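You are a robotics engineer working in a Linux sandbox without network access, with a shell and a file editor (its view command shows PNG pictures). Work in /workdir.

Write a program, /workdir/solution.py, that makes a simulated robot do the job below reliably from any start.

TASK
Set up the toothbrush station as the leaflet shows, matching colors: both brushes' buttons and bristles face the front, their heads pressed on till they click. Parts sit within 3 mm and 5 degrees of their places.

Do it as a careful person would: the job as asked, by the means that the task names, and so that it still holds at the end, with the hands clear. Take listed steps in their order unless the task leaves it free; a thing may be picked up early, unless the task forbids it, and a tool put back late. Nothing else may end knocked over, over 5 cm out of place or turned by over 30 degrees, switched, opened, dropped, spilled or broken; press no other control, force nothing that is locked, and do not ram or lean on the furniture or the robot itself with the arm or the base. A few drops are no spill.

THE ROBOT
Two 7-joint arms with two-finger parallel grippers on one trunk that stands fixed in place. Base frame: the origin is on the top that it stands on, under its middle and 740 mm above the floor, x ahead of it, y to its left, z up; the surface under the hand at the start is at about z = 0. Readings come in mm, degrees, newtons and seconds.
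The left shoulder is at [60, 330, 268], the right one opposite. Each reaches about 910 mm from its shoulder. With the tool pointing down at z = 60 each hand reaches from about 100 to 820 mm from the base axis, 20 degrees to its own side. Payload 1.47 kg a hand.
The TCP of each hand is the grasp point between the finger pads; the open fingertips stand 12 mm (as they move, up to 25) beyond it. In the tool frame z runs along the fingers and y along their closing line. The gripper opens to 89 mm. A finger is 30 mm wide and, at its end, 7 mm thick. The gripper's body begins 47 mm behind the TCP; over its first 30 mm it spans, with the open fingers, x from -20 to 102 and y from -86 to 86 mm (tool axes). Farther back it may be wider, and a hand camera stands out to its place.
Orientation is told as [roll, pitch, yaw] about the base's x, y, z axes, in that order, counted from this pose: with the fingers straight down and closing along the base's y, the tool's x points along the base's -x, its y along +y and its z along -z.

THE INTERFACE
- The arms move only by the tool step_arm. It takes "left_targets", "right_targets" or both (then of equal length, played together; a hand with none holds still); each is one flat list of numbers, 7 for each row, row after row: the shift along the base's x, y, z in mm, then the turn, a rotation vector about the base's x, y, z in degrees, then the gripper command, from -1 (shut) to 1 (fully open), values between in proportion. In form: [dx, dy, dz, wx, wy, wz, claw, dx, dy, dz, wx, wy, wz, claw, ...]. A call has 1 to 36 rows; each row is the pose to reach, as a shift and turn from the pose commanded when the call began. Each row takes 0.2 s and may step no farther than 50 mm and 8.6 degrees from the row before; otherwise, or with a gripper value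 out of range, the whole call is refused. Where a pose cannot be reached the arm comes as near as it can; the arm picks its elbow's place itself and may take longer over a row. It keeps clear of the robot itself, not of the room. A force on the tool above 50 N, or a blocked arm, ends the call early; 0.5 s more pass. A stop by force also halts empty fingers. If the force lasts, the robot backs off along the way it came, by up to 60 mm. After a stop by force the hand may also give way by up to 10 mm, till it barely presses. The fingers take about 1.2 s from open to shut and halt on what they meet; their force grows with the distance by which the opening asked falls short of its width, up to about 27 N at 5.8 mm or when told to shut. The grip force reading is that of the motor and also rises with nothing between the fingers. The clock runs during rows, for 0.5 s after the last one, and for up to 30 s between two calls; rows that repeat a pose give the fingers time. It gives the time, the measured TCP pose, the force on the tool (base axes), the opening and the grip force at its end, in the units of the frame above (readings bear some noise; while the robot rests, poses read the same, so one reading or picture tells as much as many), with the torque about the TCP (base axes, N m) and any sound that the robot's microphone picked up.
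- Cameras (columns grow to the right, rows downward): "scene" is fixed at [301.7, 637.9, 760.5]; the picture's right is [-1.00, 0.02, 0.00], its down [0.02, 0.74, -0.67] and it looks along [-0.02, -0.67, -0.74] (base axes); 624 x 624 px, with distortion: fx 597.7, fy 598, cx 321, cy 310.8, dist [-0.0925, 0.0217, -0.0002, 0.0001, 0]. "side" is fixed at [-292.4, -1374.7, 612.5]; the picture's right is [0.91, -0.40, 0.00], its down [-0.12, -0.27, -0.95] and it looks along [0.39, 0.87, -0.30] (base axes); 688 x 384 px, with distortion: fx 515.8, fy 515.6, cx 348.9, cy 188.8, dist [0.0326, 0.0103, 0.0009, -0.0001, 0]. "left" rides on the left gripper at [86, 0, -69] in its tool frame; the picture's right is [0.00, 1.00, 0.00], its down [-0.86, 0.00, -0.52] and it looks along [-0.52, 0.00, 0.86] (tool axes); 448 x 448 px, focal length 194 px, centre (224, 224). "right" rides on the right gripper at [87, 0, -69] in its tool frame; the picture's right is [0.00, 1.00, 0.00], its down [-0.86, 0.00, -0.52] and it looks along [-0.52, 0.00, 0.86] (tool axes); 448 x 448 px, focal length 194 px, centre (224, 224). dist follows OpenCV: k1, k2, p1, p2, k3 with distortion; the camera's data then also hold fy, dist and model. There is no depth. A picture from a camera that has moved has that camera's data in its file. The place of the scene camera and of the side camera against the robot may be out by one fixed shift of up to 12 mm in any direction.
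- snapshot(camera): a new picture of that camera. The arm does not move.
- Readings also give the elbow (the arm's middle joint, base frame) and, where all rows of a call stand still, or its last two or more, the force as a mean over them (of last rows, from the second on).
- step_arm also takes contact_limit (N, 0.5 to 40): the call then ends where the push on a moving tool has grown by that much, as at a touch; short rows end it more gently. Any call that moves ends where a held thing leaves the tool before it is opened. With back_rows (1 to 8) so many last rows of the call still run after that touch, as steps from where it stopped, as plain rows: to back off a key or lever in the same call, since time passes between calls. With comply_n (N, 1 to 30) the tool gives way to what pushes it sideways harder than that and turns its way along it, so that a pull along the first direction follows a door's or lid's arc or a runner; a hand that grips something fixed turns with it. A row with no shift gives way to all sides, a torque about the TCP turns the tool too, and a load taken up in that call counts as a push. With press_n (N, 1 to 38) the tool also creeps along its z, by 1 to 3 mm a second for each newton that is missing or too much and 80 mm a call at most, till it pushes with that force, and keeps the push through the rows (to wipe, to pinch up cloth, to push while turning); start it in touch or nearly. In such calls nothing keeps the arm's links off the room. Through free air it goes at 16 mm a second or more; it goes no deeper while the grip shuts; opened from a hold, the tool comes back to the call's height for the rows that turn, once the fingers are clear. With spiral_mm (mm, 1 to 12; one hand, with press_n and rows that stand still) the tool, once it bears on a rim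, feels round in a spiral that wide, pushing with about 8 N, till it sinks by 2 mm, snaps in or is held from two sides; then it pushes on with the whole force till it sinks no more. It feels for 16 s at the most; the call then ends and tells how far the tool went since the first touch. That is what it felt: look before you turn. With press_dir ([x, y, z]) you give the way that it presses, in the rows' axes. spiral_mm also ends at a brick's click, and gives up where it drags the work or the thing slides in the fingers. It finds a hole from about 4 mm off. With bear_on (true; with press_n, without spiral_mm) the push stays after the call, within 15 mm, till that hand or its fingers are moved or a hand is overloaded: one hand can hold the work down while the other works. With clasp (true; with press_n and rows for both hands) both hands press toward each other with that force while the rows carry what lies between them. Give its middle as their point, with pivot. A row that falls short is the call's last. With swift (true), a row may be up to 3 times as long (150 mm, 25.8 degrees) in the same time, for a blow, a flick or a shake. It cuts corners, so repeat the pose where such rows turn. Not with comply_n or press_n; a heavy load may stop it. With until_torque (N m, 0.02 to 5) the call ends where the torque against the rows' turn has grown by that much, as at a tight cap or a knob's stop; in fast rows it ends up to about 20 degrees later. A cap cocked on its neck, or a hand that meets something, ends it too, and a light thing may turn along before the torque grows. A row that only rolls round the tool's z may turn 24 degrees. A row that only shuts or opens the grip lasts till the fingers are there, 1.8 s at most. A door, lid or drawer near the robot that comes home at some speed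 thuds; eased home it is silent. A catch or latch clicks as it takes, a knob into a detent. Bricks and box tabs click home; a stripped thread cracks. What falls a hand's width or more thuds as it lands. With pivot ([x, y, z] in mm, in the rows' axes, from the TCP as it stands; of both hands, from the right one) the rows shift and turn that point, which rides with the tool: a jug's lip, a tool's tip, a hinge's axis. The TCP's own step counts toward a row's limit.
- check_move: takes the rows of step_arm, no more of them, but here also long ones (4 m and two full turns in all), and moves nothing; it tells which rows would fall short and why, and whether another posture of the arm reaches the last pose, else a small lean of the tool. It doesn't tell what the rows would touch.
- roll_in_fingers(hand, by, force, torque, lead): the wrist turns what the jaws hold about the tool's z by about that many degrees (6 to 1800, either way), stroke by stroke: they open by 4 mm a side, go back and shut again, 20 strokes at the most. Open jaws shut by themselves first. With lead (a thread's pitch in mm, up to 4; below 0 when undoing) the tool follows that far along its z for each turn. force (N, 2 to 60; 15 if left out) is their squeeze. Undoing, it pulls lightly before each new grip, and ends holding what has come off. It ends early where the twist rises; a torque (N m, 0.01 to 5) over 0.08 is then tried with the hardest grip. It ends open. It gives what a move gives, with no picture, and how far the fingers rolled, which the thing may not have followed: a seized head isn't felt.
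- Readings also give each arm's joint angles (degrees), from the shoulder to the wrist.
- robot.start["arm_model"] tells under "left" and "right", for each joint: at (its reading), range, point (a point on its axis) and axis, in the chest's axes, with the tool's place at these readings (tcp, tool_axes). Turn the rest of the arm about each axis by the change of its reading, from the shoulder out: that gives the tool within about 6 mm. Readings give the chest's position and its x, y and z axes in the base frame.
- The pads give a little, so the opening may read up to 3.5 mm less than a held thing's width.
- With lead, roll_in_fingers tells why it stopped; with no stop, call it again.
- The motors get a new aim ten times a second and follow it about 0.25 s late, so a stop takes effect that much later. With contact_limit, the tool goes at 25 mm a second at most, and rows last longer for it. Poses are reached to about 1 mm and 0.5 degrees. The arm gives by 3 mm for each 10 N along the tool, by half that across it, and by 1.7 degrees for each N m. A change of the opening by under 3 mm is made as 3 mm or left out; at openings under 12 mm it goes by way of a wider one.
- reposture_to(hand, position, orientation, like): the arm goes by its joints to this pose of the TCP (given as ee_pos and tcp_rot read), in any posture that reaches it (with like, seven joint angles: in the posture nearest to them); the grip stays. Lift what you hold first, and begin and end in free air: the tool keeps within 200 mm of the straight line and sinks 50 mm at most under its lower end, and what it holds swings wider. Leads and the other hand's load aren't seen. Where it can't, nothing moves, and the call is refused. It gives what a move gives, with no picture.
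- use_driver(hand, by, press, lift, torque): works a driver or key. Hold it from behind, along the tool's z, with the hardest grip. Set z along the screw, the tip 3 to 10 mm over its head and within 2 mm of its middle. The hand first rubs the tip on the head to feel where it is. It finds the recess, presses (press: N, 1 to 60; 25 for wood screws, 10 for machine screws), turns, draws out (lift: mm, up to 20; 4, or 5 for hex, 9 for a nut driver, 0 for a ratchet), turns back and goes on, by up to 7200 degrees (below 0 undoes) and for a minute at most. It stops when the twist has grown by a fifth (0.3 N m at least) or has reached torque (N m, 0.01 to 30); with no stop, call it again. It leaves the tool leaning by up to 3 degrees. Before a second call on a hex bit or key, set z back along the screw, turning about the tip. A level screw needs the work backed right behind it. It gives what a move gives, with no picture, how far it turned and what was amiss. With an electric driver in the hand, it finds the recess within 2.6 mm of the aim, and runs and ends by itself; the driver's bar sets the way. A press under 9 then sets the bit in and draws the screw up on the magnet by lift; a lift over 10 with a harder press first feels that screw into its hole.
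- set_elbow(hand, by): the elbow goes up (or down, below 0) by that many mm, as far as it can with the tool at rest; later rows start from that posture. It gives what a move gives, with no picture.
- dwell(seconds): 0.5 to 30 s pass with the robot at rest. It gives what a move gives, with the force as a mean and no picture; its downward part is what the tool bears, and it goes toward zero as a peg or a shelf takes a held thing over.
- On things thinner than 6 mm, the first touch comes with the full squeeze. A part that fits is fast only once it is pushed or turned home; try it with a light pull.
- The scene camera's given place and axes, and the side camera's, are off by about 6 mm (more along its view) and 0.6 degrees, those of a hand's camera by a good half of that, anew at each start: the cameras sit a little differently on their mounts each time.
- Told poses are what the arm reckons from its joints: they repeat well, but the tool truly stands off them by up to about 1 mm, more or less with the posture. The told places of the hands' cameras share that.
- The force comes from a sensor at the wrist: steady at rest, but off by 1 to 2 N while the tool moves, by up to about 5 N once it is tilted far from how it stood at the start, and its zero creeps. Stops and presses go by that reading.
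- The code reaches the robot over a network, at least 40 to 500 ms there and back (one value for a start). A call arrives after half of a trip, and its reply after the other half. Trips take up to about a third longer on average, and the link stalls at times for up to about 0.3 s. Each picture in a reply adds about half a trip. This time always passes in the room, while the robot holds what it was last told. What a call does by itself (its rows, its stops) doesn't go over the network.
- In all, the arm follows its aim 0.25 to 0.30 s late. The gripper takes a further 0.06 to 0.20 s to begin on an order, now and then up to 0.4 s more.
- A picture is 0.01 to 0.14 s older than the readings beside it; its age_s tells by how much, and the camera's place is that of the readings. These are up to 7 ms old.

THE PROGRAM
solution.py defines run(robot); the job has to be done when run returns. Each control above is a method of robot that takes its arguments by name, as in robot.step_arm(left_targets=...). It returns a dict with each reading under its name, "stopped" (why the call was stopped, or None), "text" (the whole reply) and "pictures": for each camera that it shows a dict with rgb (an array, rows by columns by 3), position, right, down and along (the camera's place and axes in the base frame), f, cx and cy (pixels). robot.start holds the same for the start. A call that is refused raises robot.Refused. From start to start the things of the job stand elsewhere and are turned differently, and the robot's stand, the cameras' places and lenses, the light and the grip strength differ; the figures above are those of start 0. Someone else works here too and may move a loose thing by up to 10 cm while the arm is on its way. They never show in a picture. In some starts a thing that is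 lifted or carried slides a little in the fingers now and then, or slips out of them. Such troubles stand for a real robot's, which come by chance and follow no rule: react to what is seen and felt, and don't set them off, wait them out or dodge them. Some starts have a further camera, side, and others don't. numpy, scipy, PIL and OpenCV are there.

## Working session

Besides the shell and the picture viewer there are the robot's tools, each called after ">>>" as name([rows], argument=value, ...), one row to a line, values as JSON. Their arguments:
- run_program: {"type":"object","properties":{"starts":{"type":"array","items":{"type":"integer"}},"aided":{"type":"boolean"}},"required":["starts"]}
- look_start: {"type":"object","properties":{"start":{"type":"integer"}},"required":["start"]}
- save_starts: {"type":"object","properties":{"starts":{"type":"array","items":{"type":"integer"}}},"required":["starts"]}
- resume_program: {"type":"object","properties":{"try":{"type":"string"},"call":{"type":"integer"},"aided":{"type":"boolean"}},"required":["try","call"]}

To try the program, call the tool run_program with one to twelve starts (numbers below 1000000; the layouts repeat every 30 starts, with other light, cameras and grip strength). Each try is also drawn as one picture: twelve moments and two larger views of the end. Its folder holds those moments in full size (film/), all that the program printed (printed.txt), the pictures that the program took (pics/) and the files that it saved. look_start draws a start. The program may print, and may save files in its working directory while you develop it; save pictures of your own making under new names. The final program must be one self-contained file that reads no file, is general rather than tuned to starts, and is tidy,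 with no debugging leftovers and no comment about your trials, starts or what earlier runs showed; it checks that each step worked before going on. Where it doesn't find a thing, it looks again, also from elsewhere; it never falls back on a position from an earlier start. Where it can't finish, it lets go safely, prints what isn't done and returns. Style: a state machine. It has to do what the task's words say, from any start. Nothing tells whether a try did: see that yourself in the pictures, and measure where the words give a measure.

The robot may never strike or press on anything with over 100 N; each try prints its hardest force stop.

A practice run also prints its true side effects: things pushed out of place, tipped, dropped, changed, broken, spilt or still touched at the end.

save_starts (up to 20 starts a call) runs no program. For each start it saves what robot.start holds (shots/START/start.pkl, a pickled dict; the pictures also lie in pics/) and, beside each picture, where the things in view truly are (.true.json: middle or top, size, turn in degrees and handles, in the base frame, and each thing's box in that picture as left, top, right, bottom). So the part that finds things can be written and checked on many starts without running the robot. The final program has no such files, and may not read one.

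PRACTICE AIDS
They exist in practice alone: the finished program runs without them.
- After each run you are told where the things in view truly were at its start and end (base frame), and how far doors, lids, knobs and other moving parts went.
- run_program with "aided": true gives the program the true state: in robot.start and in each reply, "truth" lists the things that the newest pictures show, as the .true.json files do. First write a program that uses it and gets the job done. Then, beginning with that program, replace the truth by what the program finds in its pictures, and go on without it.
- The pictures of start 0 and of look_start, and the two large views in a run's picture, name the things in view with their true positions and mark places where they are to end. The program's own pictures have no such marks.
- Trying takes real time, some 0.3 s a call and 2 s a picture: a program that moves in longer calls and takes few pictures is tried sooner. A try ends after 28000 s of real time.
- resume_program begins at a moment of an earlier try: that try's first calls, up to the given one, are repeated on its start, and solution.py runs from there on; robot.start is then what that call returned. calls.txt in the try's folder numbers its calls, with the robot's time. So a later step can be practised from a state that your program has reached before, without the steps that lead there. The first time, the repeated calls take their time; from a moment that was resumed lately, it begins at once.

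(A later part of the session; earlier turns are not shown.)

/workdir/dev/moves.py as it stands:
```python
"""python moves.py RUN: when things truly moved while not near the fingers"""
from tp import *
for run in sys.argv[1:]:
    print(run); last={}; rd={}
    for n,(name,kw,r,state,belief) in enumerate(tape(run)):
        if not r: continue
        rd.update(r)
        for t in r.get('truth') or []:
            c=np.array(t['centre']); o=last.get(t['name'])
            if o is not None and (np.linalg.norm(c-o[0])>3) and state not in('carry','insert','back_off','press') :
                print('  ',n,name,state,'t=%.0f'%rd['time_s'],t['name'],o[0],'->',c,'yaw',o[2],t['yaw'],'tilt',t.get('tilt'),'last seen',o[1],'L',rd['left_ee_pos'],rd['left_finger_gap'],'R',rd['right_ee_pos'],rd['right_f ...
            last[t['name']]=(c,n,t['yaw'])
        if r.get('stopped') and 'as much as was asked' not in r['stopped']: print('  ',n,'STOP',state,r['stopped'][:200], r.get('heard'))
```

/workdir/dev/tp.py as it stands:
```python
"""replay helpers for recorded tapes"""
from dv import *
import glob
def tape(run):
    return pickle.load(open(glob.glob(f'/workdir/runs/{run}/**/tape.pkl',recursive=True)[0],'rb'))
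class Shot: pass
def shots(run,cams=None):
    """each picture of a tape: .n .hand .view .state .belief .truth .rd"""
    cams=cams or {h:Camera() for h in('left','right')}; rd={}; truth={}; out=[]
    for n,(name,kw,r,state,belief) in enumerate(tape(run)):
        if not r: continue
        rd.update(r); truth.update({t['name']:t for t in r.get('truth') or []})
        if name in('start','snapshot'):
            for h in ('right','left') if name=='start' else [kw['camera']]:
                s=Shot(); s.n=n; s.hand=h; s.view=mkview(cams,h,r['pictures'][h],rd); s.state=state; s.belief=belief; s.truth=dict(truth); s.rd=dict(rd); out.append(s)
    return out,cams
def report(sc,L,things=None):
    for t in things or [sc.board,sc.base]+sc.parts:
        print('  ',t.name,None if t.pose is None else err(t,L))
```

```bash
cd /workdir/dev; sed -i "s/t\['yaw'\]/t.get('yaw')/g" moves.py; OMP_NUM_THREADS=1 python moves.py 019_start32 019_start37 019_start48 019_start51 | cut -c1-260
```

```text
019_start32
   1 step_arm survey t=4 lavender guest soap [417. 430.  19.] -> [483. 430.  19.] yaw -86.0 -93.0 tilt 0 last seen 1 L [329.8, 469.7, 380.2] 88.8 R [404.1, -225.1, 293.2] 88.8
   2 step_arm survey t=7 lavender guest soap [483. 430.  19.] -> [417. 430.  19.] yaw -93.0 -86.0 tilt 0 last seen 1 L [329.9, 469.5, 380.2] 88.8 R [297.9, -278.2, 259.6] 88.8
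   2 step_arm survey t=7 lavender guest soap [417. 430.  19.] -> [483. 430.  19.] yaw -86.0 -93.0 tilt 0 last seen 2 L [329.9, 469.5, 380.2] 88.8 R [297.9, -278.2, 259.6] 88.8
   3 snapshot survey t=7 lavender guest soap [483. 430.  19.] -> [417. 430.  19.] yaw -93.0 -86.0 tilt 0 last seen 2 L [329.9, 469.5, 380.2] 88.8 R [297.9, -278.2, 259.6] 88.8
   3 snapshot survey t=7 lavender guest soap [417. 430.  19.] -> [483. 430.  19.] yaw -86.0 -93.0 tilt 0 last seen 3 L [329.9, 469.5, 380.2] 88.8 R [297.9, -278.2, 259.6] 88.8
   4 step_arm survey t=10 lavender guest soap [483. 430.  19.] -> [417. 430.  19.] yaw -93.0 -86.0 tilt 0 last seen 3 L [329.8, 469.7, 380.1] 88.8 R [237.1, -137.7, 234.7] 88.8
   4 step_arm survey t=10 lavender guest soap [417. 430.  19.] -> [483. 430.  19.] yaw -86.0 -93.0 tilt 0 last seen 4 L [329.8, 469.7, 380.1] 88.8 R [237.1, -137.7, 234.7] 88.8
   5 snapshot survey t=10 lavender guest soap [483. 430.  19.] -> [417. 430.  19.] yaw -93.0 -86.0 tilt 0 last seen 4 L [329.8, 469.7, 380.1] 88.8 R [237.1, -137.7, 234.7] 88.8
   5 snapshot survey t=10 lavender guest soap [417. 430.  19.] -> [483. 430.  19.] yaw -86.0 -93.0 tilt 0 last seen 5 L [329.8, 469.7, 380.1] 88.8 R [237.1, -137.7, 234.7] 88.8
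   6 step_arm survey t=15 lavender guest soap [483. 430.  19.] -> [417. 430.  19.] yaw -93.0 -86.0 tilt 0 last seen 5 L [329.9, 469.6, 380.1] 88.8 R [357.9, -87.8, 235.1] 88.8
   6 step_arm survey t=15 lavender guest soap [417. 430.  19.] -> [483. 430.  19.] yaw -86.0 -93.0 tilt 0 last seen 6 L [329.9, 469.6, 380.1] 88.8 R [357.9, -87.8, 235.1] 88.8
   7 snapshot survey t=15 lavender guest soap [483. 430.  19.] -> [417. 430.  19.] yaw -93.0 -86.0 tilt 0 last seen 6 L [329.9, 469.6, 380.1] 88.8 R [357.9, -87.8, 235.1] 88.8
   7 snapshot survey t=15 lavender guest soap [417. 430.  19.] -> [483. 430.  19.] yaw -86.0 -93.0 tilt 0 last seen 7 L [329.9, 469.6, 380.1] 88.8 R [357.9, -87.8, 235.1] 88.8
   8 step_arm survey t=19 lavender guest soap [483. 430.  19.] -> [417. 430.  19.] yaw -93.0 -86.0 tilt 0 last seen 7 L [329.9, 469.5, 380.1] 88.8 R [337.2, -217.4, 240.4] 88.8
   8 step_arm survey t=19 lavender guest soap [417. 430.  19.] -> [483. 430.  19.] yaw -86.0 -93.0 tilt 0 last seen 8 L [329.9, 469.5, 380.1] 88.8 R [337.2, -217.4, 240.4] 88.8
   9 snapshot survey t=19 lavender guest soap [483. 430.  19.] -> [417. 430.  19.] yaw -93.0 -86.0 tilt 0 last seen 8 L [329.9, 469.5, 380.1] 88.8 R [337.2, -217.4, 240.4] 88.8
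   9 snapshot survey t=19 lavender guest soap [417. 430.  19.] -> [483. 430.  19.] yaw -86.0 -93.0 tilt 0 last seen 9 L [329.9, 469.5, 380.1] 88.8 R [337.2, -217.4, 240.4] 88.8
   10 step_arm survey t=25 lavender guest soap [483. 430.  19.] -> [417. 430.  19.] yaw -93.0 -86.0 tilt 0 last seen 9 L [329.9, 469.5, 380.1] 88.8 R [329.9, -470.3, 380.4] 88.8
   10 step_arm survey t=25 lavender guest soap [417. 430.  19.] -> [483. 430.  19.] yaw -86.0 -93.0 tilt 0 last seen 10 L [329.9, 469.5, 380.1] 88.8 R [329.9, -470.3, 380.4] 88.8
   11 step_arm survey t=28 lavender guest soap [483. 430.  19.] -> [417. 430.  19.] yaw -93.0 -86.0 tilt 0 last seen 10 L [297.3, 222.7, 259.7] 88.8 R [329.9, -470.2, 380.4] 88.8
   11 step_arm survey t=28 lavender guest soap [417. 430.  19.] -> [483. 430.  19.] yaw -86.0 -93.0 tilt 0 last seen 11 L [297.3, 222.7, 259.7] 88.8 R [329.9, -470.2, 380.4] 88.8
   12 snapshot survey t=28 lavender guest soap [483. 430.  19.] -> [417. 430.  19.] yaw -93.0 -86.0 tilt 0 last seen 11 L [297.3, 222.7, 259.7] 88.8 R [329.9, -470.2, 380.4] 88.8
   12 snapshot survey t=28 lavender guest soap [417. 430.  19.] -> [483. 430.  19.] yaw -86.0 -93.0 tilt 0 last seen 12 L [297.3, 222.7, 259.7] 88.8 R [329.9, -470.2, 380.4] 88.8
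   13 step_arm survey t=31 lavender guest soap [483. 430.  19.] -> [417. 430.  19.] yaw -93.0 -86.0 tilt 0 last seen 12 L [237.5, 81.7, 234.8] 88.8 R [329.8, -470.3, 380.3] 88.8
   17 step_arm survey t=41 lavender guest soap [417. 430.  19.] -> [483. 430.  19.] yaw -86.0 -93.0 tilt 0 last seen 17 L [337.6, 162.0, 240.1] 88.8 R [329.9, -470.2, 380.4] 88.8
   18 snapshot survey t=41 lavender guest soap [483. 430.  19.] -> [417. 430.  19.] yaw -93.0 -86.0 tilt 0 last seen 17 L [337.6, 162.0, 240.1] 88.8 R [329.9, -470.2, 380.4] 88.8
   18 snapshot survey t=41 lavender guest soap [417. 430.  19.] -> [483. 430.  19.] yaw -86.0 -93.0 tilt 0 last seen 18 L [337.6, 162.0, 240.1] 88.8 R [329.9, -470.2, 380.4] 88.8
   19 check_move choose t=41 lavender guest soap [483. 430.  19.] -> [417. 430.  19.] yaw -93.0 -86.0 tilt 0 last seen 18 L [337.6, 162.0, 240.1] 88.8 R [329.9, -470.2, 380.4] 88.8
   19 check_move choose t=41 lavender guest soap [417. 430.  19.] -> [483. 430.  19.] yaw -86.0 -93.0 tilt 0 last seen 19 L [337.6, 162.0, 240.1] 88.8 R [329.9, -470.2, 380.4] 88.8
   20 step_arm approach t=55 lavender guest soap [483. 430.  19.] -> [417. 430.  19.] yaw -93.0 -86.0 tilt 0 last seen 19 L [205.4, 136.2, 110.2] 31.6 R [329.9, -470.2, 380.3] 88.8
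   20 step_arm approach t=55 lavender guest soap [417. 430.  19.] -> [483. 430.  19.] yaw -86.0 -93.0 tilt 0 last seen 20 L [205.4, 136.2, 110.2] 31.6 R [329.9, -470.2, 380.3] 88.8
   21 snapshot approach t=55 lavender guest soap [483. 430.  19.] -> [417. 430.  19.] yaw -93.0 -86.0 tilt 0 last seen 20 L [205.4, 136.2, 110.2] 31.6 R [329.9, -470.2, 380.3] 88.8
   21 snapshot approach t=55 lavender guest soap [417. 430.  19.] -> [483. 430.  19.] yaw -86.0 -93.0 tilt 0 last seen 21 L [205.4, 136.2, 110.2] 31.6 R [329.9, -470.2, 380.3] 88.8
   22 step_arm grasp t=57 lavender guest soap [483. 430.  19.] -> [417. 430.  19.] yaw -93.0 -86.0 tilt 0 last seen 21 L [204.7, 134.7, 60.7] 31.6 R [329.9, -470.2, 380.3] 88.8
   22 step_arm grasp t=57 lavender guest soap [417. 430.  19.] -> [483. 430.  19.] yaw -86.0 -93.0 tilt 0 last seen 22 L [204.7, 134.7, 60.7] 31.6 R [329.9, -470.2, 380.3] 88.8
   23 step_arm grasp t=59 lavender guest soap [483. 430.  19.] -> [417. 430.  19.] yaw -93.0 -86.0 tilt 0 last seen 22 L [205.6, 135.1, 36.4] 31.6 R [329.9, -470.2, 380.4] 88.8
   23 step_arm grasp t=59 lavender guest soap [417. 430.  19.] -> [483. 430.  19.] yaw -86.0 -93.0 tilt 0 last seen 23 L [205.6, 135.1, 36.4] 31.6 R [329.9, -470.2, 380.4] 88.8
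   24 step_arm grasp t=61 lavender guest soap [483. 430.  19.] -> [417. 430.  19.] yaw -93.0 -86.0 tilt 0 last seen 23 L [205.4, 135.3, 36.3] 16.0 R [329.9, -470.2, 380.4] 88.8
   24 step_arm grasp t=61 lavender guest soap [417. 430.  19.] -> [483. 430.  19.] yaw -86.0 -93.0 tilt 0 last seen 24 L [205.4, 135.3, 36.3] 16.0 R [329.9, -470.2, 380.4] 88.8
   31 step_arm find t=78 lavender guest soap [483. 430.  19.] -> [417. 430.  19.] yaw -93.0 -86.0 tilt 0 last seen 24 L [330.0, 470.0, 379.4] 30.0 R [329.9, -470.1, 380.4] 88.8
   31 step_arm find t=78 lavender guest soap [417. 430.  19.] -> [483. 430.  19.] yaw -86.0 -93.0 tilt 0 last seen 31 L [330.0, 470.0, 379.4] 30.0 R [329.9, -470.1, 380.4] 88.8
   32 step_arm find t=82 lavender guest soap [483. 430.  19.] -> [417. 430.  19.] yaw -93.0 -86.0 tilt 0 last seen 31 L [330.0, 469.9, 379.3] 30.0 R [217.5, -30.1, 224.7] 88.8
   32 step_arm find t=82 lavender guest soap [417. 430.  19.] -> [483. 430.  19.] yaw -86.0 -93.0 tilt 0 last seen 32 L [330.0, 469.9, 379.3] 30.0 R [217.5, -30.1, 224.7] 88.8
   33 snapshot find t=82 lavender guest soap [483. 430.  19.] -> [417. 430.  19.] yaw -93.0 -86.0 tilt 0 last seen 32 L [330.0, 469.9, 379.3] 30.0 R [217.5, -30.1, 224.7] 88.8
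   33 snapshot find t=82 lavender guest soap [417. 430.  19.] -> [483. 430.  19.] yaw -86.0 -93.0 tilt 0 last seen 33 L [330.0, 469.9, 379.3] 30.0 R [217.5, -30.1, 224.7] 88.8
   34 step_arm find t=86 lavender guest soap [483. 430.  19.] -> [417. 430.  19.] yaw -93.0 -86.0 tilt 0 last seen 33 L [330.0, 470.0, 379.4] 30.0 R [257.9, 10.1, 225.7] 88.8
   34 step_arm find t=86 lavender guest soap [417. 430.  19.] -> [483. 430.  19.] yaw -86.0 -93.0 tilt 0 last seen 34 L [330.0, 470.0, 379.4] 30.0 R [257.9, 10.1, 225.7] 88.8
   35 snapshot find t=86 lavender guest soap [483. 430.  19.] -> [417. 430.  19.] yaw -93.0 -86.0 tilt 0 last seen 34 L [330.0, 470.0, 379.4] 30.0 R [257.9, 10.1, 225.7] 88.8
   35 snapshot find t=86 lavender guest soap [417. 430.  19.] -> [483. 430.  19.] yaw -86.0 -93.0 tilt 0 last seen 35 L [330.0, 470.0, 379.4] 30.0 R [257.9, 10.1, 225.7] 88.8
   36 step_arm find t=90 lavender guest soap [483. 430.  19.] -> [417. 430.  19.] yaw -93.0 -86.0 tilt 0 last seen 35 L [330.0, 469.9, 379.4] 30.0 R [297.8, -30.2, 225.3] 88.8
   36 step_arm find t=90 lavender guest soap [417. 430.  19.] -> [483. 430.  19.] yaw -86.0 -93.0 tilt 0 last seen 36 L [330.0, 469.9, 379.4] 30.0 R [297.8, -30.2, 225.3] 88.8
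   37 snapshot find t=90 lavender guest soap [483. 430.  19.] -> [417. 430.  19.] yaw -93.0 -86.0 tilt 0 last seen 36 L [330.0, 469.9, 379.4] 30.0 R [297.8, -30.2, 225.3] 88.8
   37 snapshot find t=90 lavender guest soap [417. 430.  19.] -> [483. 430.  19.] yaw -86.0 -93.0 tilt 0 last seen 37 L [330.0, 469.9, 379.4] 30.0 R [297.8, -30.2, 225.3] 88.8
   38 check_move choose t=90 lavender guest soap [483. 430.  19.] -> [417. 430.  19.] yaw -93.0 -86.0 tilt 0 last seen 37 L [330.0, 469.9, 379.4] 30.0 R [297.8, -30.2, 225.3] 88.8
   38 check_move choose t=90 lavender guest soap [417. 430.  19.] -> [483. 430.  19.] yaw -86.0 -93.0 tilt 0 last seen 38 L [330.0, 469.9, 379.4] 30.0 R [297.8, -30.2, 225.3] 88.8
   39 step_arm approach t=96 lavender guest soap [483. 430.  19.] -> [417. 430.  19.] yaw -93.0 -86.0 tilt 0 last seen 38 L [330.0, 470.0, 379.3] 30.0 R [236.2, -30.0, 111.2] 32.1
   39 step_arm approach t=96 lavender guest soap [417. 430.  19.] -> [483. 430.  19.] yaw -86.0 -93.0 tilt 0 last seen 39 L [330.0, 470.0, 379.3] 30.0 R [236.2, -30.0, 111.2] 32.1
   40 snapshot approach t=96 lavender guest soap [483. 430.  19.] -> [417. 430.  19.] yaw -93.0 -86.0 tilt 0 last seen 39 L [330.0, 470.0, 379.3] 30.0 R [236.2, -30.0, 111.2] 32.1
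   40 snapshot approach t=96 lavender guest soap [417. 430.  19.] -> [483. 430.  19.] yaw -86.0 -93.0 tilt 0 last seen 40 L [330.0, 470.0, 379.3] 30.0 R [236.2, -30.0, 111.2] 32.1
   41 step_arm grasp t=98 lavender guest soap [483. 430.  19.] -> [417. 430.  19.] yaw -93.0 -86.0 tilt 0 last seen 40 L [330.0, 470.0, 379.3] 30.0 R [236.7, -30.3, 62.1] 32.1
   41 step_arm grasp t=98 lavender guest soap [417. 430.  19.] -> [483. 430.  19.] yaw -86.0 -93.0 tilt 0 last seen 41 L [330.0, 470.0, 379.3] 30.0 R [236.7, -30.3, 62.1] 32.1
   42 step_arm grasp t=101 lavender guest soap [483. 430.  19.] -> [417. 430.  19.] yaw -93.0 -86.0 tilt 0 last seen 41 L [330.0, 469.9, 379.4] 30.0 R [236.4, -30.1, 36.6] 32.1
   42 step_arm grasp t=101 lavender guest soap [417. 430.  19.] -> [483. 430.  19.] yaw -86.0 -93.0 tilt 0 last seen 42 L [330.0, 469.9, 379.4] 30.0 R [236.4, -30.1, 36.6] 32.1
   43 step_arm grasp t=102 lavender guest soap [483. 430.  19.] -> [417. 430.  19.] yaw -93.0 -86.0 tilt 0 last seen 42 L [330.0, 469.9, 379.3] 30.0 R [236.3, -30.2, 36.4] 16.0
   43 step_arm grasp t=102 lavender guest soap [417. 430.  19.] -> [483. 430.  19.] yaw -86.0 -93.0 tilt 0 last seen 43 L [330.0, 469.9, 379.3] 30.0 R [236.3, -30.2, 36.4] 16.0
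   47 snapshot align t=108 lavender guest soap [483. 430.  19.] -> [417. 430.  19.] yaw -93.0 -86.0 tilt 0 last seen 46 L [330.0, 470.0, 379.4] 30.0 R [236.2, -34.7, 42.4] 16.0
   47 snapshot align t=108 lavender guest soap [417. 430.  19.] -> [483. 430.  19.] yaw -86.0 -93.0 tilt 0 last seen 47 L [330.0, 470.0, 379.4] 30.0 R [236.2, -34.7, 42.4] 16.0
   48 check_move replan t=108 lavender guest soap [483. 430.  19.] -> [417. 430.  19.] yaw -93.0 -86.0 tilt 0 last seen 47 L [330.0, 470.0, 379.4] 30.0 R [236.2, -34.7, 42.4] 16.0
   48 check_move replan t=108 lavender guest soap [417. 430.  19.] -> [483. 430.  19.] yaw -86.0 -93.0 tilt 0 last seen 48 L [330.0, 470.0, 379.4] 30.0 R [236.2, -34.7, 42.4] 16.0
   50 snapshot align t=111 lavender guest soap [483. 430.  19.] -> [417. 430.  19.] yaw -93.0 -86.0 tilt 0 last seen 49 L [330.0, 469.9, 379.3] 30.0 R [238.7, -16.8, 62.1] 16.0
   50 snapshot align t=111 lavender guest soap [417. 430.  19.] -> [483. 430.  19.] yaw -86.0 -93.0 tilt 0 last seen 50 L [330.0, 469.9, 379.3] 30.0 R [238.7, -16.8, 62.1] 16.0
   78 snapshot align t=159 lavender guest soap [483. 430.  19.] -> [417. 430.  19.] yaw -93.0 -86.0 tilt 0 last seen 77 L [330.0, 470.0, 379.4] 30.0 R [237.4, -20.7, 46.4] 16.0
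   78 snapshot align t=159 lavender guest soap [417. 430.  19.] -> [483. 430.  19.] yaw -86.0 -93.0 tilt 0 last seen 78 L [330.0, 470.0, 379.4] 30.0 R [237.4, -20.7, 46.4] 16.0
   100 check_move put_down t=196 lavender guest soap [483. 430.  19.] -> [417. 430.  19.] yaw -93.0 -86.0 tilt 0 last seen 99 L [330.0, 470.0, 379.4] 30.0 R [235.5, -19.8, 47.5] 16.0
   100 check_move put_down t=196 lavender guest soap [417. 430.  19.] -> [483. 430.  19.] yaw -86.0 -93.0 tilt 0 last seen 100 L [330.0, 470.0, 379.4] 30.0 R [235.5, -19.8, 47.5] 16.0
   101 STOP carry stopped in row 11 (right hand): the held thing left the tool; the commanded pose is now the measured one None
   102 step_arm recover t=200 lavender guest soap [483. 430.  19.] -> [417. 430.  19.] yaw -93.0 -86.0 tilt 0 last seen 101 L [330.0, 469.9, 379.4] 30.0 R [184.0, 131.3, 92.7] 0.0
   102 step_arm recover t=200 lavender guest soap [417. 430.  19.] -> [483. 430.  19.] yaw -86.0 -93.0 tilt 0 last seen 102 L [330.0, 469.9, 379.4] 30.0 R [184.0, 131.3, 92.7] 0.0
   103 step_arm lose t=202 lavender guest soap [483. 430.  19.] -> [417. 430.  19.] yaw -93.0 -86.0 tilt 0 last seen 102 L [330.0, 470.0, 379.4] 30.0 R [184.0, 131.3, 92.7] 30.0
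   103 step_arm lose t=202 lavender guest soap [417. 430.  19.] -> [483. 430.  19.] yaw -86.0 -93.0 tilt 0 last seen 103 L [330.0, 470.0, 379.4] 30.0 R [184.0, 131.3, 92.7] 30.0
   104 step_arm find t=209 lavender guest soap [483. 430.  19.] -> [417. 430.  19.] yaw -93.0 -86.0 tilt 0 last seen 103 L [330.0, 469.9, 379.4] 30.0 R [173.4, 131.5, 225.2] 30.0
   104 step_arm find t=209 lavender guest soap [417. 430.  19.] -> [483. 430.  19.] yaw -86.0 -93.0 tilt 0 last seen 104 L [330.0, 469.9, 379.4] 30.0 R [173.4, 131.5, 225.2] 30.0
   105 snapshot find t=209 lavender guest soap [483. 430.  19.] -> [417. 430.  19.] yaw -93.0 -86.0 tilt 0 last seen 104 L [330.0, 469.9, 379.4] 30.0 R [173.4, 131.5, 225.2] 30.0
   105 snapshot find t=209 lavender guest soap [417. 430.  19.] -> [483. 430.  19.] yaw -86.0 -93.0 tilt 0 last seen 105 L [330.0, 469.9, 379.4] 30.0 R [173.4, 131.5, 225.2] 30.0
   106 step_arm find t=213 lavender guest soap [483. 430.  19.] -> [417. 430.  19.] yaw -93.0 -86.0 tilt 0 last seen 105 L [330.0, 470.0, 379.4] 30.0 R [212.7, 171.2, 224.9] 30.0
< truncated lines 87-779 >
...pproach t=248 lavender guest soap [483. 380.  19.] -> [417. 380.  19.] yaw -93.0 -86.0 tilt 0 last seen 102 L [226.3, 248.3, 159.9] 69.9 R [329.6, -469.8, 379.9] 31.5
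   103 step_arm approach t=248 lavender guest soap [417. 380.  19.] -> [483. 380.  19.] yaw -86.0 -93.0 tilt 0 last seen 103 L [226.3, 248.3, 159.9] 69.9 R [329.6, -469.8, 379.9] 31.5
   104 snapshot approach t=248 lavender guest soap [483. 380.  19.] -> [417. 380.  19.] yaw -93.0 -86.0 tilt 0 last seen 103 L [226.3, 248.3, 159.9] 69.9 R [329.6, -469.8, 379.9] 31.5
   104 snapshot approach t=248 lavender guest soap [417. 380.  19.] -> [483. 380.  19.] yaw -86.0 -93.0 tilt 0 last seen 104 L [226.3, 248.3, 159.9] 69.9 R [329.6, -469.8, 379.9] 31.5
   105 step_arm grasp t=250 lavender guest soap [483. 380.  19.] -> [417. 380.  19.] yaw -93.0 -86.0 tilt 0 last seen 104 L [220.1, 247.1, 119.6] 69.9 R [329.6, -469.8, 379.9] 31.5
   105 step_arm grasp t=250 lavender guest soap [417. 380.  19.] -> [483. 380.  19.] yaw -86.0 -93.0 tilt 0 last seen 105 L [220.1, 247.1, 119.6] 69.9 R [329.6, -469.8, 379.9] 31.5
   106 step_arm grasp t=253 lavender guest soap [483. 380.  19.] -> [417. 380.  19.] yaw -93.0 -86.0 tilt 0 last seen 105 L [213.7, 247.1, 86.1] 69.9 R [329.6, -469.9, 379.9] 31.5
   106 step_arm grasp t=253 lavender guest soap [417. 380.  19.] -> [483. 380.  19.] yaw -86.0 -93.0 tilt 0 last seen 106 L [213.7, 247.1, 86.1] 69.9 R [329.6, -469.9, 379.9] 31.5
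   107 step_arm grasp t=255 lavender guest soap [483. 380.  19.] -> [417. 380.  19.] yaw -93.0 -86.0 tilt 0 last seen 106 L [214.1, 247.0, 86.5] 54.0 R [329.6, -469.8, 379.9] 31.5
   107 step_arm grasp t=255 lavender guest soap [417. 380.  19.] -> [483. 380.  19.] yaw -86.0 -93.0 tilt 0 last seen 107 L [214.1, 247.0, 86.5] 54.0 R [329.6, -469.8, 379.9] 31.5
   109 snapshot align t=260 lavender guest soap [483. 380.  19.] -> [417. 380.  19.] yaw -93.0 -86.0 tilt 0 last seen 108 L [399.5, 14.3, 148.5] 54.0 R [329.7, -469.8, 379.9] 31.5
   109 snapshot align t=260 lavender guest soap [417. 380.  19.] -> [483. 380.  19.] yaw -86.0 -93.0 tilt 0 last seen 109 L [399.5, 14.3, 148.5] 54.0 R [329.7, -469.8, 379.9] 31.5
   111 step_arm release t=266 lavender guest soap [483. 380.  19.] -> [417. 380.  19.] yaw -93.0 -86.0 tilt 0 last seen 110 L [400.7, 12.5, 112.8] 68.0 R [329.6, -469.8, 379.9] 31.5
   111 step_arm release t=266 lavender guest soap [417. 380.  19.] -> [483. 380.  19.] yaw -86.0 -93.0 tilt 0 last seen 111 L [400.7, 12.5, 112.8] 68.0 R [329.6, -469.8, 379.9] 31.5
   112 step_arm release t=268 lavender guest soap [483. 380.  19.] -> [417. 380.  19.] yaw -93.0 -86.0 tilt 0 last seen 111 L [413.4, 15.1, 183.9] 68.0 R [329.6, -469.8, 379.9] 31.5
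   112 step_arm release t=268 lavender guest soap [417. 380.  19.] -> [483. 380.  19.] yaw -86.0 -93.0 tilt 0 last seen 112 L [413.4, 15.1, 183.9] 68.0 R [329.6, -469.8, 379.9] 31.5
   113 snapshot verify t=268 lavender guest soap [483. 380.  19.] -> [417. 380.  19.] yaw -93.0 -86.0 tilt 0 last seen 112 L [413.4, 15.1, 183.9] 68.0 R [329.6, -469.8, 379.9] 31.5
   113 snapshot verify t=268 lavender guest soap [417. 380.  19.] -> [483. 380.  19.] yaw -86.0 -93.0 tilt 0 last seen 113 L [413.4, 15.1, 183.9] 68.0 R [329.6, -469.8, 379.9] 31.5
   114 check_move choose t=268 lavender guest soap [483. 380.  19.] -> [417. 380.  19.] yaw -93.0 -86.0 tilt 0 last seen 113 L [413.4, 15.1, 183.9] 68.0 R [329.6, -469.8, 379.9] 31.5
   114 check_move choose t=268 lavender guest soap [417. 380.  19.] -> [483. 380.  19.] yaw -86.0 -93.0 tilt 0 last seen 114 L [413.4, 15.1, 183.9] 68.0 R [329.6, -469.8, 379.9] 31.5
   115 step_arm approach t=272 lavender guest soap [483. 380.  19.] -> [417. 380.  19.] yaw -93.0 -86.0 tilt 0 last seen 114 L [428.4, 110.4, 241.5] 40.1 R [329.6, -469.8, 379.9] 31.5
   115 step_arm approach t=272 lavender guest soap [417. 380.  19.] -> [483. 380.  19.] yaw -86.0 -93.0 tilt 0 last seen 115 L [428.4, 110.4, 241.5] 40.1 R [329.6, -469.8, 379.9] 31.5
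   116 snapshot approach t=272 lavender guest soap [483. 380.  19.] -> [417. 380.  19.] yaw -93.0 -86.0 tilt 0 last seen 115 L [428.4, 110.4, 241.5] 40.1 R [329.6, -469.8, 379.9] 31.5
   116 snapshot approach t=272 lavender guest soap [417. 380.  19.] -> [483. 380.  19.] yaw -86.0 -93.0 tilt 0 last seen 116 L [428.4, 110.4, 241.5] 40.1 R [329.6, -469.8, 379.9] 31.5
   117 step_arm grasp t=274 lavender guest soap [483. 380.  19.] -> [417. 380.  19.] yaw -93.0 -86.0 tilt 0 last seen 116 L [427.4, 110.2, 207.2] 40.1 R [329.6, -469.9, 379.9] 31.5
   117 step_arm grasp t=274 lavender guest soap [417. 380.  19.] -> [483. 380.  19.] yaw -86.0 -93.0 tilt 0 last seen 117 L [427.4, 110.2, 207.2] 40.1 R [329.6, -469.9, 379.9] 31.5
   118 step_arm grasp t=278 lavender guest soap [483. 380.  19.] -> [417. 380.  19.] yaw -93.0 -86.0 tilt 0 last seen 117 L [427.8, 110.0, 148.1] 40.1 R [329.6, -469.8, 379.9] 31.5
   118 step_arm grasp t=278 lavender guest soap [417. 380.  19.] -> [483. 380.  19.] yaw -86.0 -93.0 tilt 0 last seen 118 L [427.8, 110.0, 148.1] 40.1 R [329.6, -469.8, 379.9] 31.5
   119 step_arm grasp t=280 lavender guest soap [483. 380.  19.] -> [417. 380.  19.] yaw -93.0 -86.0 tilt 0 last seen 118 L [427.8, 109.9, 148.3] 24.3 R [329.6, -469.8, 379.9] 31.5
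   119 step_arm grasp t=280 lavender guest soap [417. 380.  19.] -> [483. 380.  19.] yaw -86.0 -93.0 tilt 0 last seen 119 L [427.8, 109.9, 148.3] 24.3 R [329.6, -469.8, 379.9] 31.5
   127 step_arm approach t=298 lavender guest soap [483. 380.  19.] -> [417. 380.  19.] yaw -93.0 -86.0 tilt 0 last seen 119 L [428.3, 190.9, 242.0] 41.6 R [329.6, -469.9, 379.9] 31.5
   127 step_arm approach t=298 lavender guest soap [417. 380.  19.] -> [483. 380.  19.] yaw -86.0 -93.0 tilt 0 last seen 127 L [428.3, 190.9, 242.0] 41.6 R [329.6, -469.9, 379.9] 31.5
   128 snapshot approach t=298 lavender guest soap [483. 380.  19.] -> [417. 380.  19.] yaw -93.0 -86.0 tilt 0 last seen 127 L [428.3, 190.9, 242.0] 41.6 R [329.6, -469.9, 379.9] 31.5
   128 snapshot approach t=298 lavender guest soap [417. 380.  19.] -> [483. 380.  19.] yaw -86.0 -93.0 tilt 0 last seen 128 L [428.3, 190.9, 242.0] 41.6 R [329.6, -469.9, 379.9] 31.5
   129 step_arm grasp t=300 lavender guest soap [483. 380.  19.] -> [417. 380.  19.] yaw -93.0 -86.0 tilt 0 last seen 128 L [428.4, 190.2, 206.5] 41.6 R [329.6, -469.8, 379.9] 31.5
   129 step_arm grasp t=300 lavender guest soap [417. 380.  19.] -> [483. 380.  19.] yaw -86.0 -93.0 tilt 0 last seen 129 L [428.4, 190.2, 206.5] 41.6 R [329.6, -469.8, 379.9] 31.5
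   130 step_arm grasp t=304 lavender guest soap [483. 380.  19.] -> [417. 380.  19.] yaw -93.0 -86.0 tilt 0 last seen 129 L [428.3, 189.8, 147.5] 41.6 R [329.6, -469.9, 379.9] 31.5
   130 step_arm grasp t=304 lavender guest soap [417. 380.  19.] -> [483. 380.  19.] yaw -86.0 -93.0 tilt 0 last seen 130 L [428.3, 189.8, 147.5] 41.6 R [329.6, -469.9, 379.9] 31.5
   131 step_arm grasp t=306 lavender guest soap [483. 380.  19.] -> [417. 380.  19.] yaw -93.0 -86.0 tilt 0 last seen 130 L [428.2, 189.9, 147.3] 24.3 R [329.6, -469.8, 379.9] 31.5
   131 step_arm grasp t=306 lavender guest soap [417. 380.  19.] -> [483. 380.  19.] yaw -86.0 -93.0 tilt 0 last seen 131 L [428.2, 189.9, 147.3] 24.3 R [329.6, -469.8, 379.9] 31.5
   138 step_arm choose t=325 lavender guest soap [483. 380.  19.] -> [417. 380.  19.] yaw -93.0 -86.0 tilt 0 last seen 131 L [329.7, 469.8, 379.7] 38.4 R [329.6, -469.8, 379.9] 31.5
   138 step_arm choose t=325 lavender guest soap [417. 380.  19.] -> [483. 380.  19.] yaw -86.0 -93.0 tilt 0 last seen 138 L [329.7, 469.8, 379.7] 38.4 R [329.6, -469.8, 379.9] 31.5
   139 check_move choose t=325 lavender guest soap [483. 380.  19.] -> [417. 380.  19.] yaw -93.0 -86.0 tilt 0 last seen 138 L [329.7, 469.8, 379.7] 38.4 R [329.6, -469.8, 379.9] 31.5
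   139 check_move choose t=325 lavender guest soap [417. 380.  19.] -> [483. 380.  19.] yaw -86.0 -93.0 tilt 0 last seen 139 L [329.7, 469.8, 379.7] 38.4 R [329.6, -469.8, 379.9] 31.5
   140 step_arm approach t=329 lavender guest soap [483. 380.  19.] -> [417. 380.  19.] yaw -93.0 -86.0 tilt 0 last seen 139 L [329.7, 469.6, 379.6] 38.4 R [272.8, -348.3, 165.9] 31.5
   140 step_arm approach t=329 lavender guest soap [417. 380.  19.] -> [483. 380.  19.] yaw -86.0 -93.0 tilt 0 last seen 140 L [329.7, 469.6, 379.6] 38.4 R [272.8, -348.3, 165.9] 31.5
   141 snapshot approach t=329 lavender guest soap [483. 380.  19.] -> [417. 380.  19.] yaw -93.0 -86.0 tilt 0 last seen 140 L [329.7, 469.6, 379.6] 38.4 R [272.8, -348.3, 165.9] 31.5
   141 snapshot approach t=329 lavender guest soap [417. 380.  19.] -> [483. 380.  19.] yaw -86.0 -93.0 tilt 0 last seen 141 L [329.7, 469.6, 379.6] 38.4 R [272.8, -348.3, 165.9] 31.5
   142 step_arm grasp t=332 lavender guest soap [483. 380.  19.] -> [417. 380.  19.] yaw -93.0 -86.0 tilt 0 last seen 141 L [329.7, 469.7, 379.7] 38.4 R [273.1, -348.4, 121.0] 31.5
   142 step_arm grasp t=332 lavender guest soap [417. 380.  19.] -> [483. 380.  19.] yaw -86.0 -93.0 tilt 0 last seen 142 L [329.7, 469.7, 379.7] 38.4 R [273.1, -348.4, 121.0] 31.5
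   143 step_arm grasp t=334 lavender guest soap [483. 380.  19.] -> [417. 380.  19.] yaw -93.0 -86.0 tilt 0 last seen 142 L [329.8, 469.7, 379.7] 38.4 R [273.2, -348.1, 90.0] 31.5
   143 step_arm grasp t=334 lavender guest soap [417. 380.  19.] -> [483. 380.  19.] yaw -86.0 -93.0 tilt 0 last seen 143 L [329.8, 469.7, 379.7] 38.4 R [273.2, -348.1, 90.0] 31.5
   144 step_arm grasp t=336 lavender guest soap [483. 380.  19.] -> [417. 380.  19.] yaw -93.0 -86.0 tilt 0 last seen 143 L [329.7, 469.7, 379.7] 38.4 R [273.8, -348.1, 90.3] 14.4
   144 step_arm grasp t=336 lavender guest soap [417. 380.  19.] -> [483. 380.  19.] yaw -86.0 -93.0 tilt 0 last seen 144 L [329.7, 469.7, 379.7] 38.4 R [273.8, -348.1, 90.3] 14.4
   146 snapshot align t=342 lavender guest soap [483. 380.  19.] -> [417. 380.  19.] yaw -93.0 -86.0 tilt 0 last seen 145 L [329.7, 469.7, 379.7] 38.4 R [375.0, -49.0, 305.7] 14.4
   146 snapshot align t=342 lavender guest soap [417. 380.  19.] -> [483. 380.  19.] yaw -86.0 -93.0 tilt 0 last seen 146 L [329.7, 469.7, 379.7] 38.4 R [375.0, -49.0, 305.7] 14.4
   149 step_arm release t=350 lavender guest soap [483. 380.  19.] -> [417. 380.  19.] yaw -93.0 -86.0 tilt 0 last seen 148 L [329.8, 469.7, 379.7] 38.4 R [377.0, -49.5, 261.6] 27.9
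   149 step_arm release t=350 lavender guest soap [417. 380.  19.] -> [483. 380.  19.] yaw -86.0 -93.0 tilt 0 last seen 149 L [329.8, 469.7, 379.7] 38.4 R [377.0, -49.5, 261.6] 27.9
   150 step_arm release t=352 lavender guest soap [483. 380.  19.] -> [417. 380.  19.] yaw -93.0 -86.0 tilt 0 last seen 149 L [329.8, 469.7, 379.7] 38.4 R [376.0, -49.6, 327.9] 27.9
   150 step_arm release t=352 lavender guest soap [417. 380.  19.] -> [483. 380.  19.] yaw -86.0 -93.0 tilt 0 last seen 150 L [329.8, 469.7, 379.7] 38.4 R [376.0, -49.6, 327.9] 27.9
   151 step_arm choose t=356 lavender guest soap [483. 380.  19.] -> [417. 380.  19.] yaw -93.0 -86.0 tilt 0 last seen 150 L [329.7, 469.7, 379.7] 38.4 R [329.6, -470.2, 379.5] 27.9
   151 step_arm choose t=356 lavender guest soap [417. 380.  19.] -> [483. 380.  19.] yaw -86.0 -93.0 tilt 0 last seen 151 L [329.7, 469.7, 379.7] 38.4 R [329.6, -470.2, 379.5] 27.9
   152 check_move choose t=356 lavender guest soap [483. 380.  19.] -> [417. 380.  19.] yaw -93.0 -86.0 tilt 0 last seen 151 L [329.7, 469.7, 379.7] 38.4 R [329.6, -470.2, 379.5] 27.9
   152 check_move choose t=356 lavender guest soap [417. 380.  19.] -> [483. 380.  19.] yaw -86.0 -93.0 tilt 0 last seen 152 L [329.7, 469.7, 379.7] 38.4 R [329.6, -470.2, 379.5] 27.9
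   162 step_arm choose t=379 lavender guest soap [483. 380.  19.] -> [417. 380.  19.] yaw -93.0 -86.0 tilt 0 last seen 152 L [329.7, 470.2, 379.6] 27.9 R [329.5, -470.2, 379.4] 27.9
   162 step_arm choose t=379 lavender guest soap [417. 380.  19.] -> [483. 380.  19.] yaw -86.0 -93.0 tilt 0 last seen 162 L [329.7, 470.2, 379.6] 27.9 R [329.5, -470.2, 379.4] 27.9
   163 check_move choose t=379 lavender guest soap [483. 380.  19.] -> [417. 380.  19.] yaw -93.0 -86.0 tilt 0 last seen 162 L [329.7, 470.2, 379.6] 27.9 R [329.5, -470.2, 379.4] 27.9
   163 check_move choose t=379 lavender guest soap [417. 380.  19.] -> [483. 380.  19.] yaw -86.0 -93.0 tilt 0 last seen 163 L [329.7, 470.2, 379.6] 27.9 R [329.5, -470.2, 379.4] 27.9
   164 step_arm approach t=383 lavender guest soap [483. 380.  19.] -> [417. 380.  19.] yaw -93.0 -86.0 tilt 0 last seen 163 L [329.7, 470.1, 379.6] 27.9 R [352.7, -351.6, 165.2] 31.2
   170 snapshot align t=395 lavender guest soap [483. 380.  19.] -> [417. 380.  19.] yaw -93.0 -86.0 tilt 0 last seen 169 L [329.7, 470.1, 379.6] 27.9 R [377.0, -110.0, 306.1] 14.4
   170 snapshot align t=395 lavender guest soap [417. 380.  19.] -> [483. 380.  19.] yaw -86.0 -93.0 tilt 0 last seen 170 L [329.7, 470.1, 379.6] 27.9 R [377.0, -110.0, 306.1] 14.4
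   173 step_arm release t=404 pink brush head [ 380. -110.  220.] -> [ 377. -109.  220.] yaw -90.0 -90.0 tilt 0 last seen 172 L [329.7, 470.1, 379.6] 27.9 R [377.3, -109.8, 261.5] 27.9
   173 step_arm release t=404 lavender guest soap [483. 380.  19.] -> [417. 380.  19.] yaw -93.0 -86.0 tilt 0 last seen 172 L [329.7, 470.1, 379.6] 27.9 R [377.3, -109.8, 261.5] 27.9
   173 step_arm release t=404 lavender guest soap [417. 380.  19.] -> [483. 380.  19.] yaw -86.0 -93.0 tilt 0 last seen 173 L [329.7, 470.1, 379.6] 27.9 R [377.3, -109.8, 261.5] 27.9
   174 step_arm release t=406 lavender guest soap [483. 380.  19.] -> [417. 380.  19.] yaw -93.0 -86.0 tilt 0 last seen 173 L [329.7, 470.1, 379.6] 27.9 R [375.4, -111.5, 327.8] 27.9
   174 step_arm release t=406 lavender guest soap [417. 380.  19.] -> [483. 380.  19.] yaw -86.0 -93.0 tilt 0 last seen 174 L [329.7, 470.1, 379.6] 27.9 R [375.4, -111.5, 327.8] 27.9
   175 step_arm choose t=409 lavender guest soap [483. 380.  19.] -> [417. 380.  19.] yaw -93.0 -86.0 tilt 0 last seen 174 L [329.8, 470.0, 379.6] 27.9 R [329.9, -470.1, 380.0] 27.9
   175 step_arm choose t=409 lavender guest soap [417. 380.  19.] -> [483. 380.  19.] yaw -86.0 -93.0 tilt 0 last seen 175 L [329.8, 470.0, 379.6] 27.9 R [329.9, -470.1, 380.0] 27.9
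   176 check_move choose t=409 lavender guest soap [483. 380.  19.] -> [417. 380.  19.] yaw -93.0 -86.0 tilt 0 last seen 175 L [329.8, 470.0, 379.6] 27.9 R [329.9, -470.1, 380.0] 27.9
   176 check_move choose t=409 lavender guest soap [417. 380.  19.] -> [483. 380.  19.] yaw -86.0 -93.0 tilt 0 last seen 176 L [329.8, 470.0, 379.6] 27.9 R [329.9, -470.1, 380.0] 27.9
   189 step_arm finish t=438 lavender guest soap [483. 380.  19.] -> [417. 380.  19.] yaw -93.0 -86.0 tilt 0 last seen 176 L [329.6, 470.7, 380.0] 27.9 R [330.0, -469.9, 380.0] 27.9
   189 step_arm finish t=438 lavender guest soap [417. 380.  19.] -> [483. 380.  19.] yaw -86.0 -93.0 tilt 0 last seen 189 L [329.6, 470.7, 380.0] 27.9 R [330.0, -469.9, 380.0] 27.9
```

```bash
cd /workdir/dev; grep -n -E 'picture|APPROACH|FIND|FORGET' ../runs/019_start32/printed.txt | awk -F'#' '{print $0}' | cut -c1-70 | sed -n '75,110p'
```

```text
415:      #198 picture left 
423:      #202 picture left 
430:      #207 picture right 
431:  433  1237 APPROACH  0.1s yellow head err [-0.5 -0.1 -1.5] yaw -1
439:      #212 picture right 
447:      #216 picture right 
453:      #220 picture right 
454:      FORGET sand timer
455:  457  1286 APPROACH  0.3s cover err [-0.3 -0.9 -2.6] lean 0.2/0 |
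459:      #222 picture right 
461:      #224 picture right 
463:      #226 picture right 
464:  470  1305 FIND      0.4s 
481:      #229 picture right 
482:      FORGET sand timer
483:  478  1322 APPROACH  0.3s cover err [ 0.2 -0.7 -2.9] lean 0.3/0 |
487:      #231 picture right 
489:      #233 picture right 
491:      #235 picture right 
492:      FORGET blue handle
493:  491  1344 FIND      1.3s 
511:      #238 picture left 
513:      #240 picture left 
515:      #242 picture left 
516:  510  1379 FIND      0.5s 
534:      #246 picture right 
535:      FORGET sand timer
536:  521  1399 APPROACH  0.3s cover err [ 0.  -0.7 -3.2] lean 0.4/0 |
540:      #248 picture right 
542:      #250 picture right 
544:      #252 picture right 
545:      FORGET blue handle
546:  533  1425 FIND      1.3s 
564:      #255 picture left 
566:      #257 picture left 
568:      #259 picture left 
```

```bash
cd /workdir/dev; sed -i "s/if o is not None and (np/if o is not None and t['name'] in TN.values() and (np/; s/state not in('carry','insert','back_off','press') /state not in('carry','insert','back_off','press','release') /" moves.py; OMP_NUM_THREADS=1 python moves.py 019_start32 019_start37 019_start48 019_start51 | cut -c1-220 | head -40; OMP_NUM_THREADS=1 python show.py 019_start32 220 235 x2
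```

```text
019_start32
   101 STOP carry stopped in row 11 (right hand): the held thing left the tool; the commanded pose is now the measured one None
   145 step_arm grasp t=294 drip drawer [283. -28.  18.] -> [255.  33.  18.] yaw -90.0 -89.0 tilt 0 last seen 144 L [330.3, 470.4, 379.6] 30.0 R [236.9, -29.5, 60.8] 32.8
019_start37
   60 STOP carry stopped in row 6 (left hand): the held thing left the tool; the commanded pose is now the measured one None
   120 step_arm finish t=234 drip drawer [210.  17.  25.] -> [211.  17.  22.] yaw -90.0 -90.0 tilt 5 last seen 119 L [166.4, 16.0, 41.3] 16.0 R [329.6, -470.0, 379.6] 30.0
   121 step_arm finish t=235 drip drawer [211.  17.  22.] -> [211.  17.  18.] yaw -90.0 -90.0 tilt 0 last seen 120 L [166.3, 16.0, 41.3] 30.0 R [329.6, -470.0, 379.6] 30.0
019_start48
   95 STOP carry stopped in row 11 (right hand): the held thing left the tool; the commanded pose is now the measured one thud
019_start51
```

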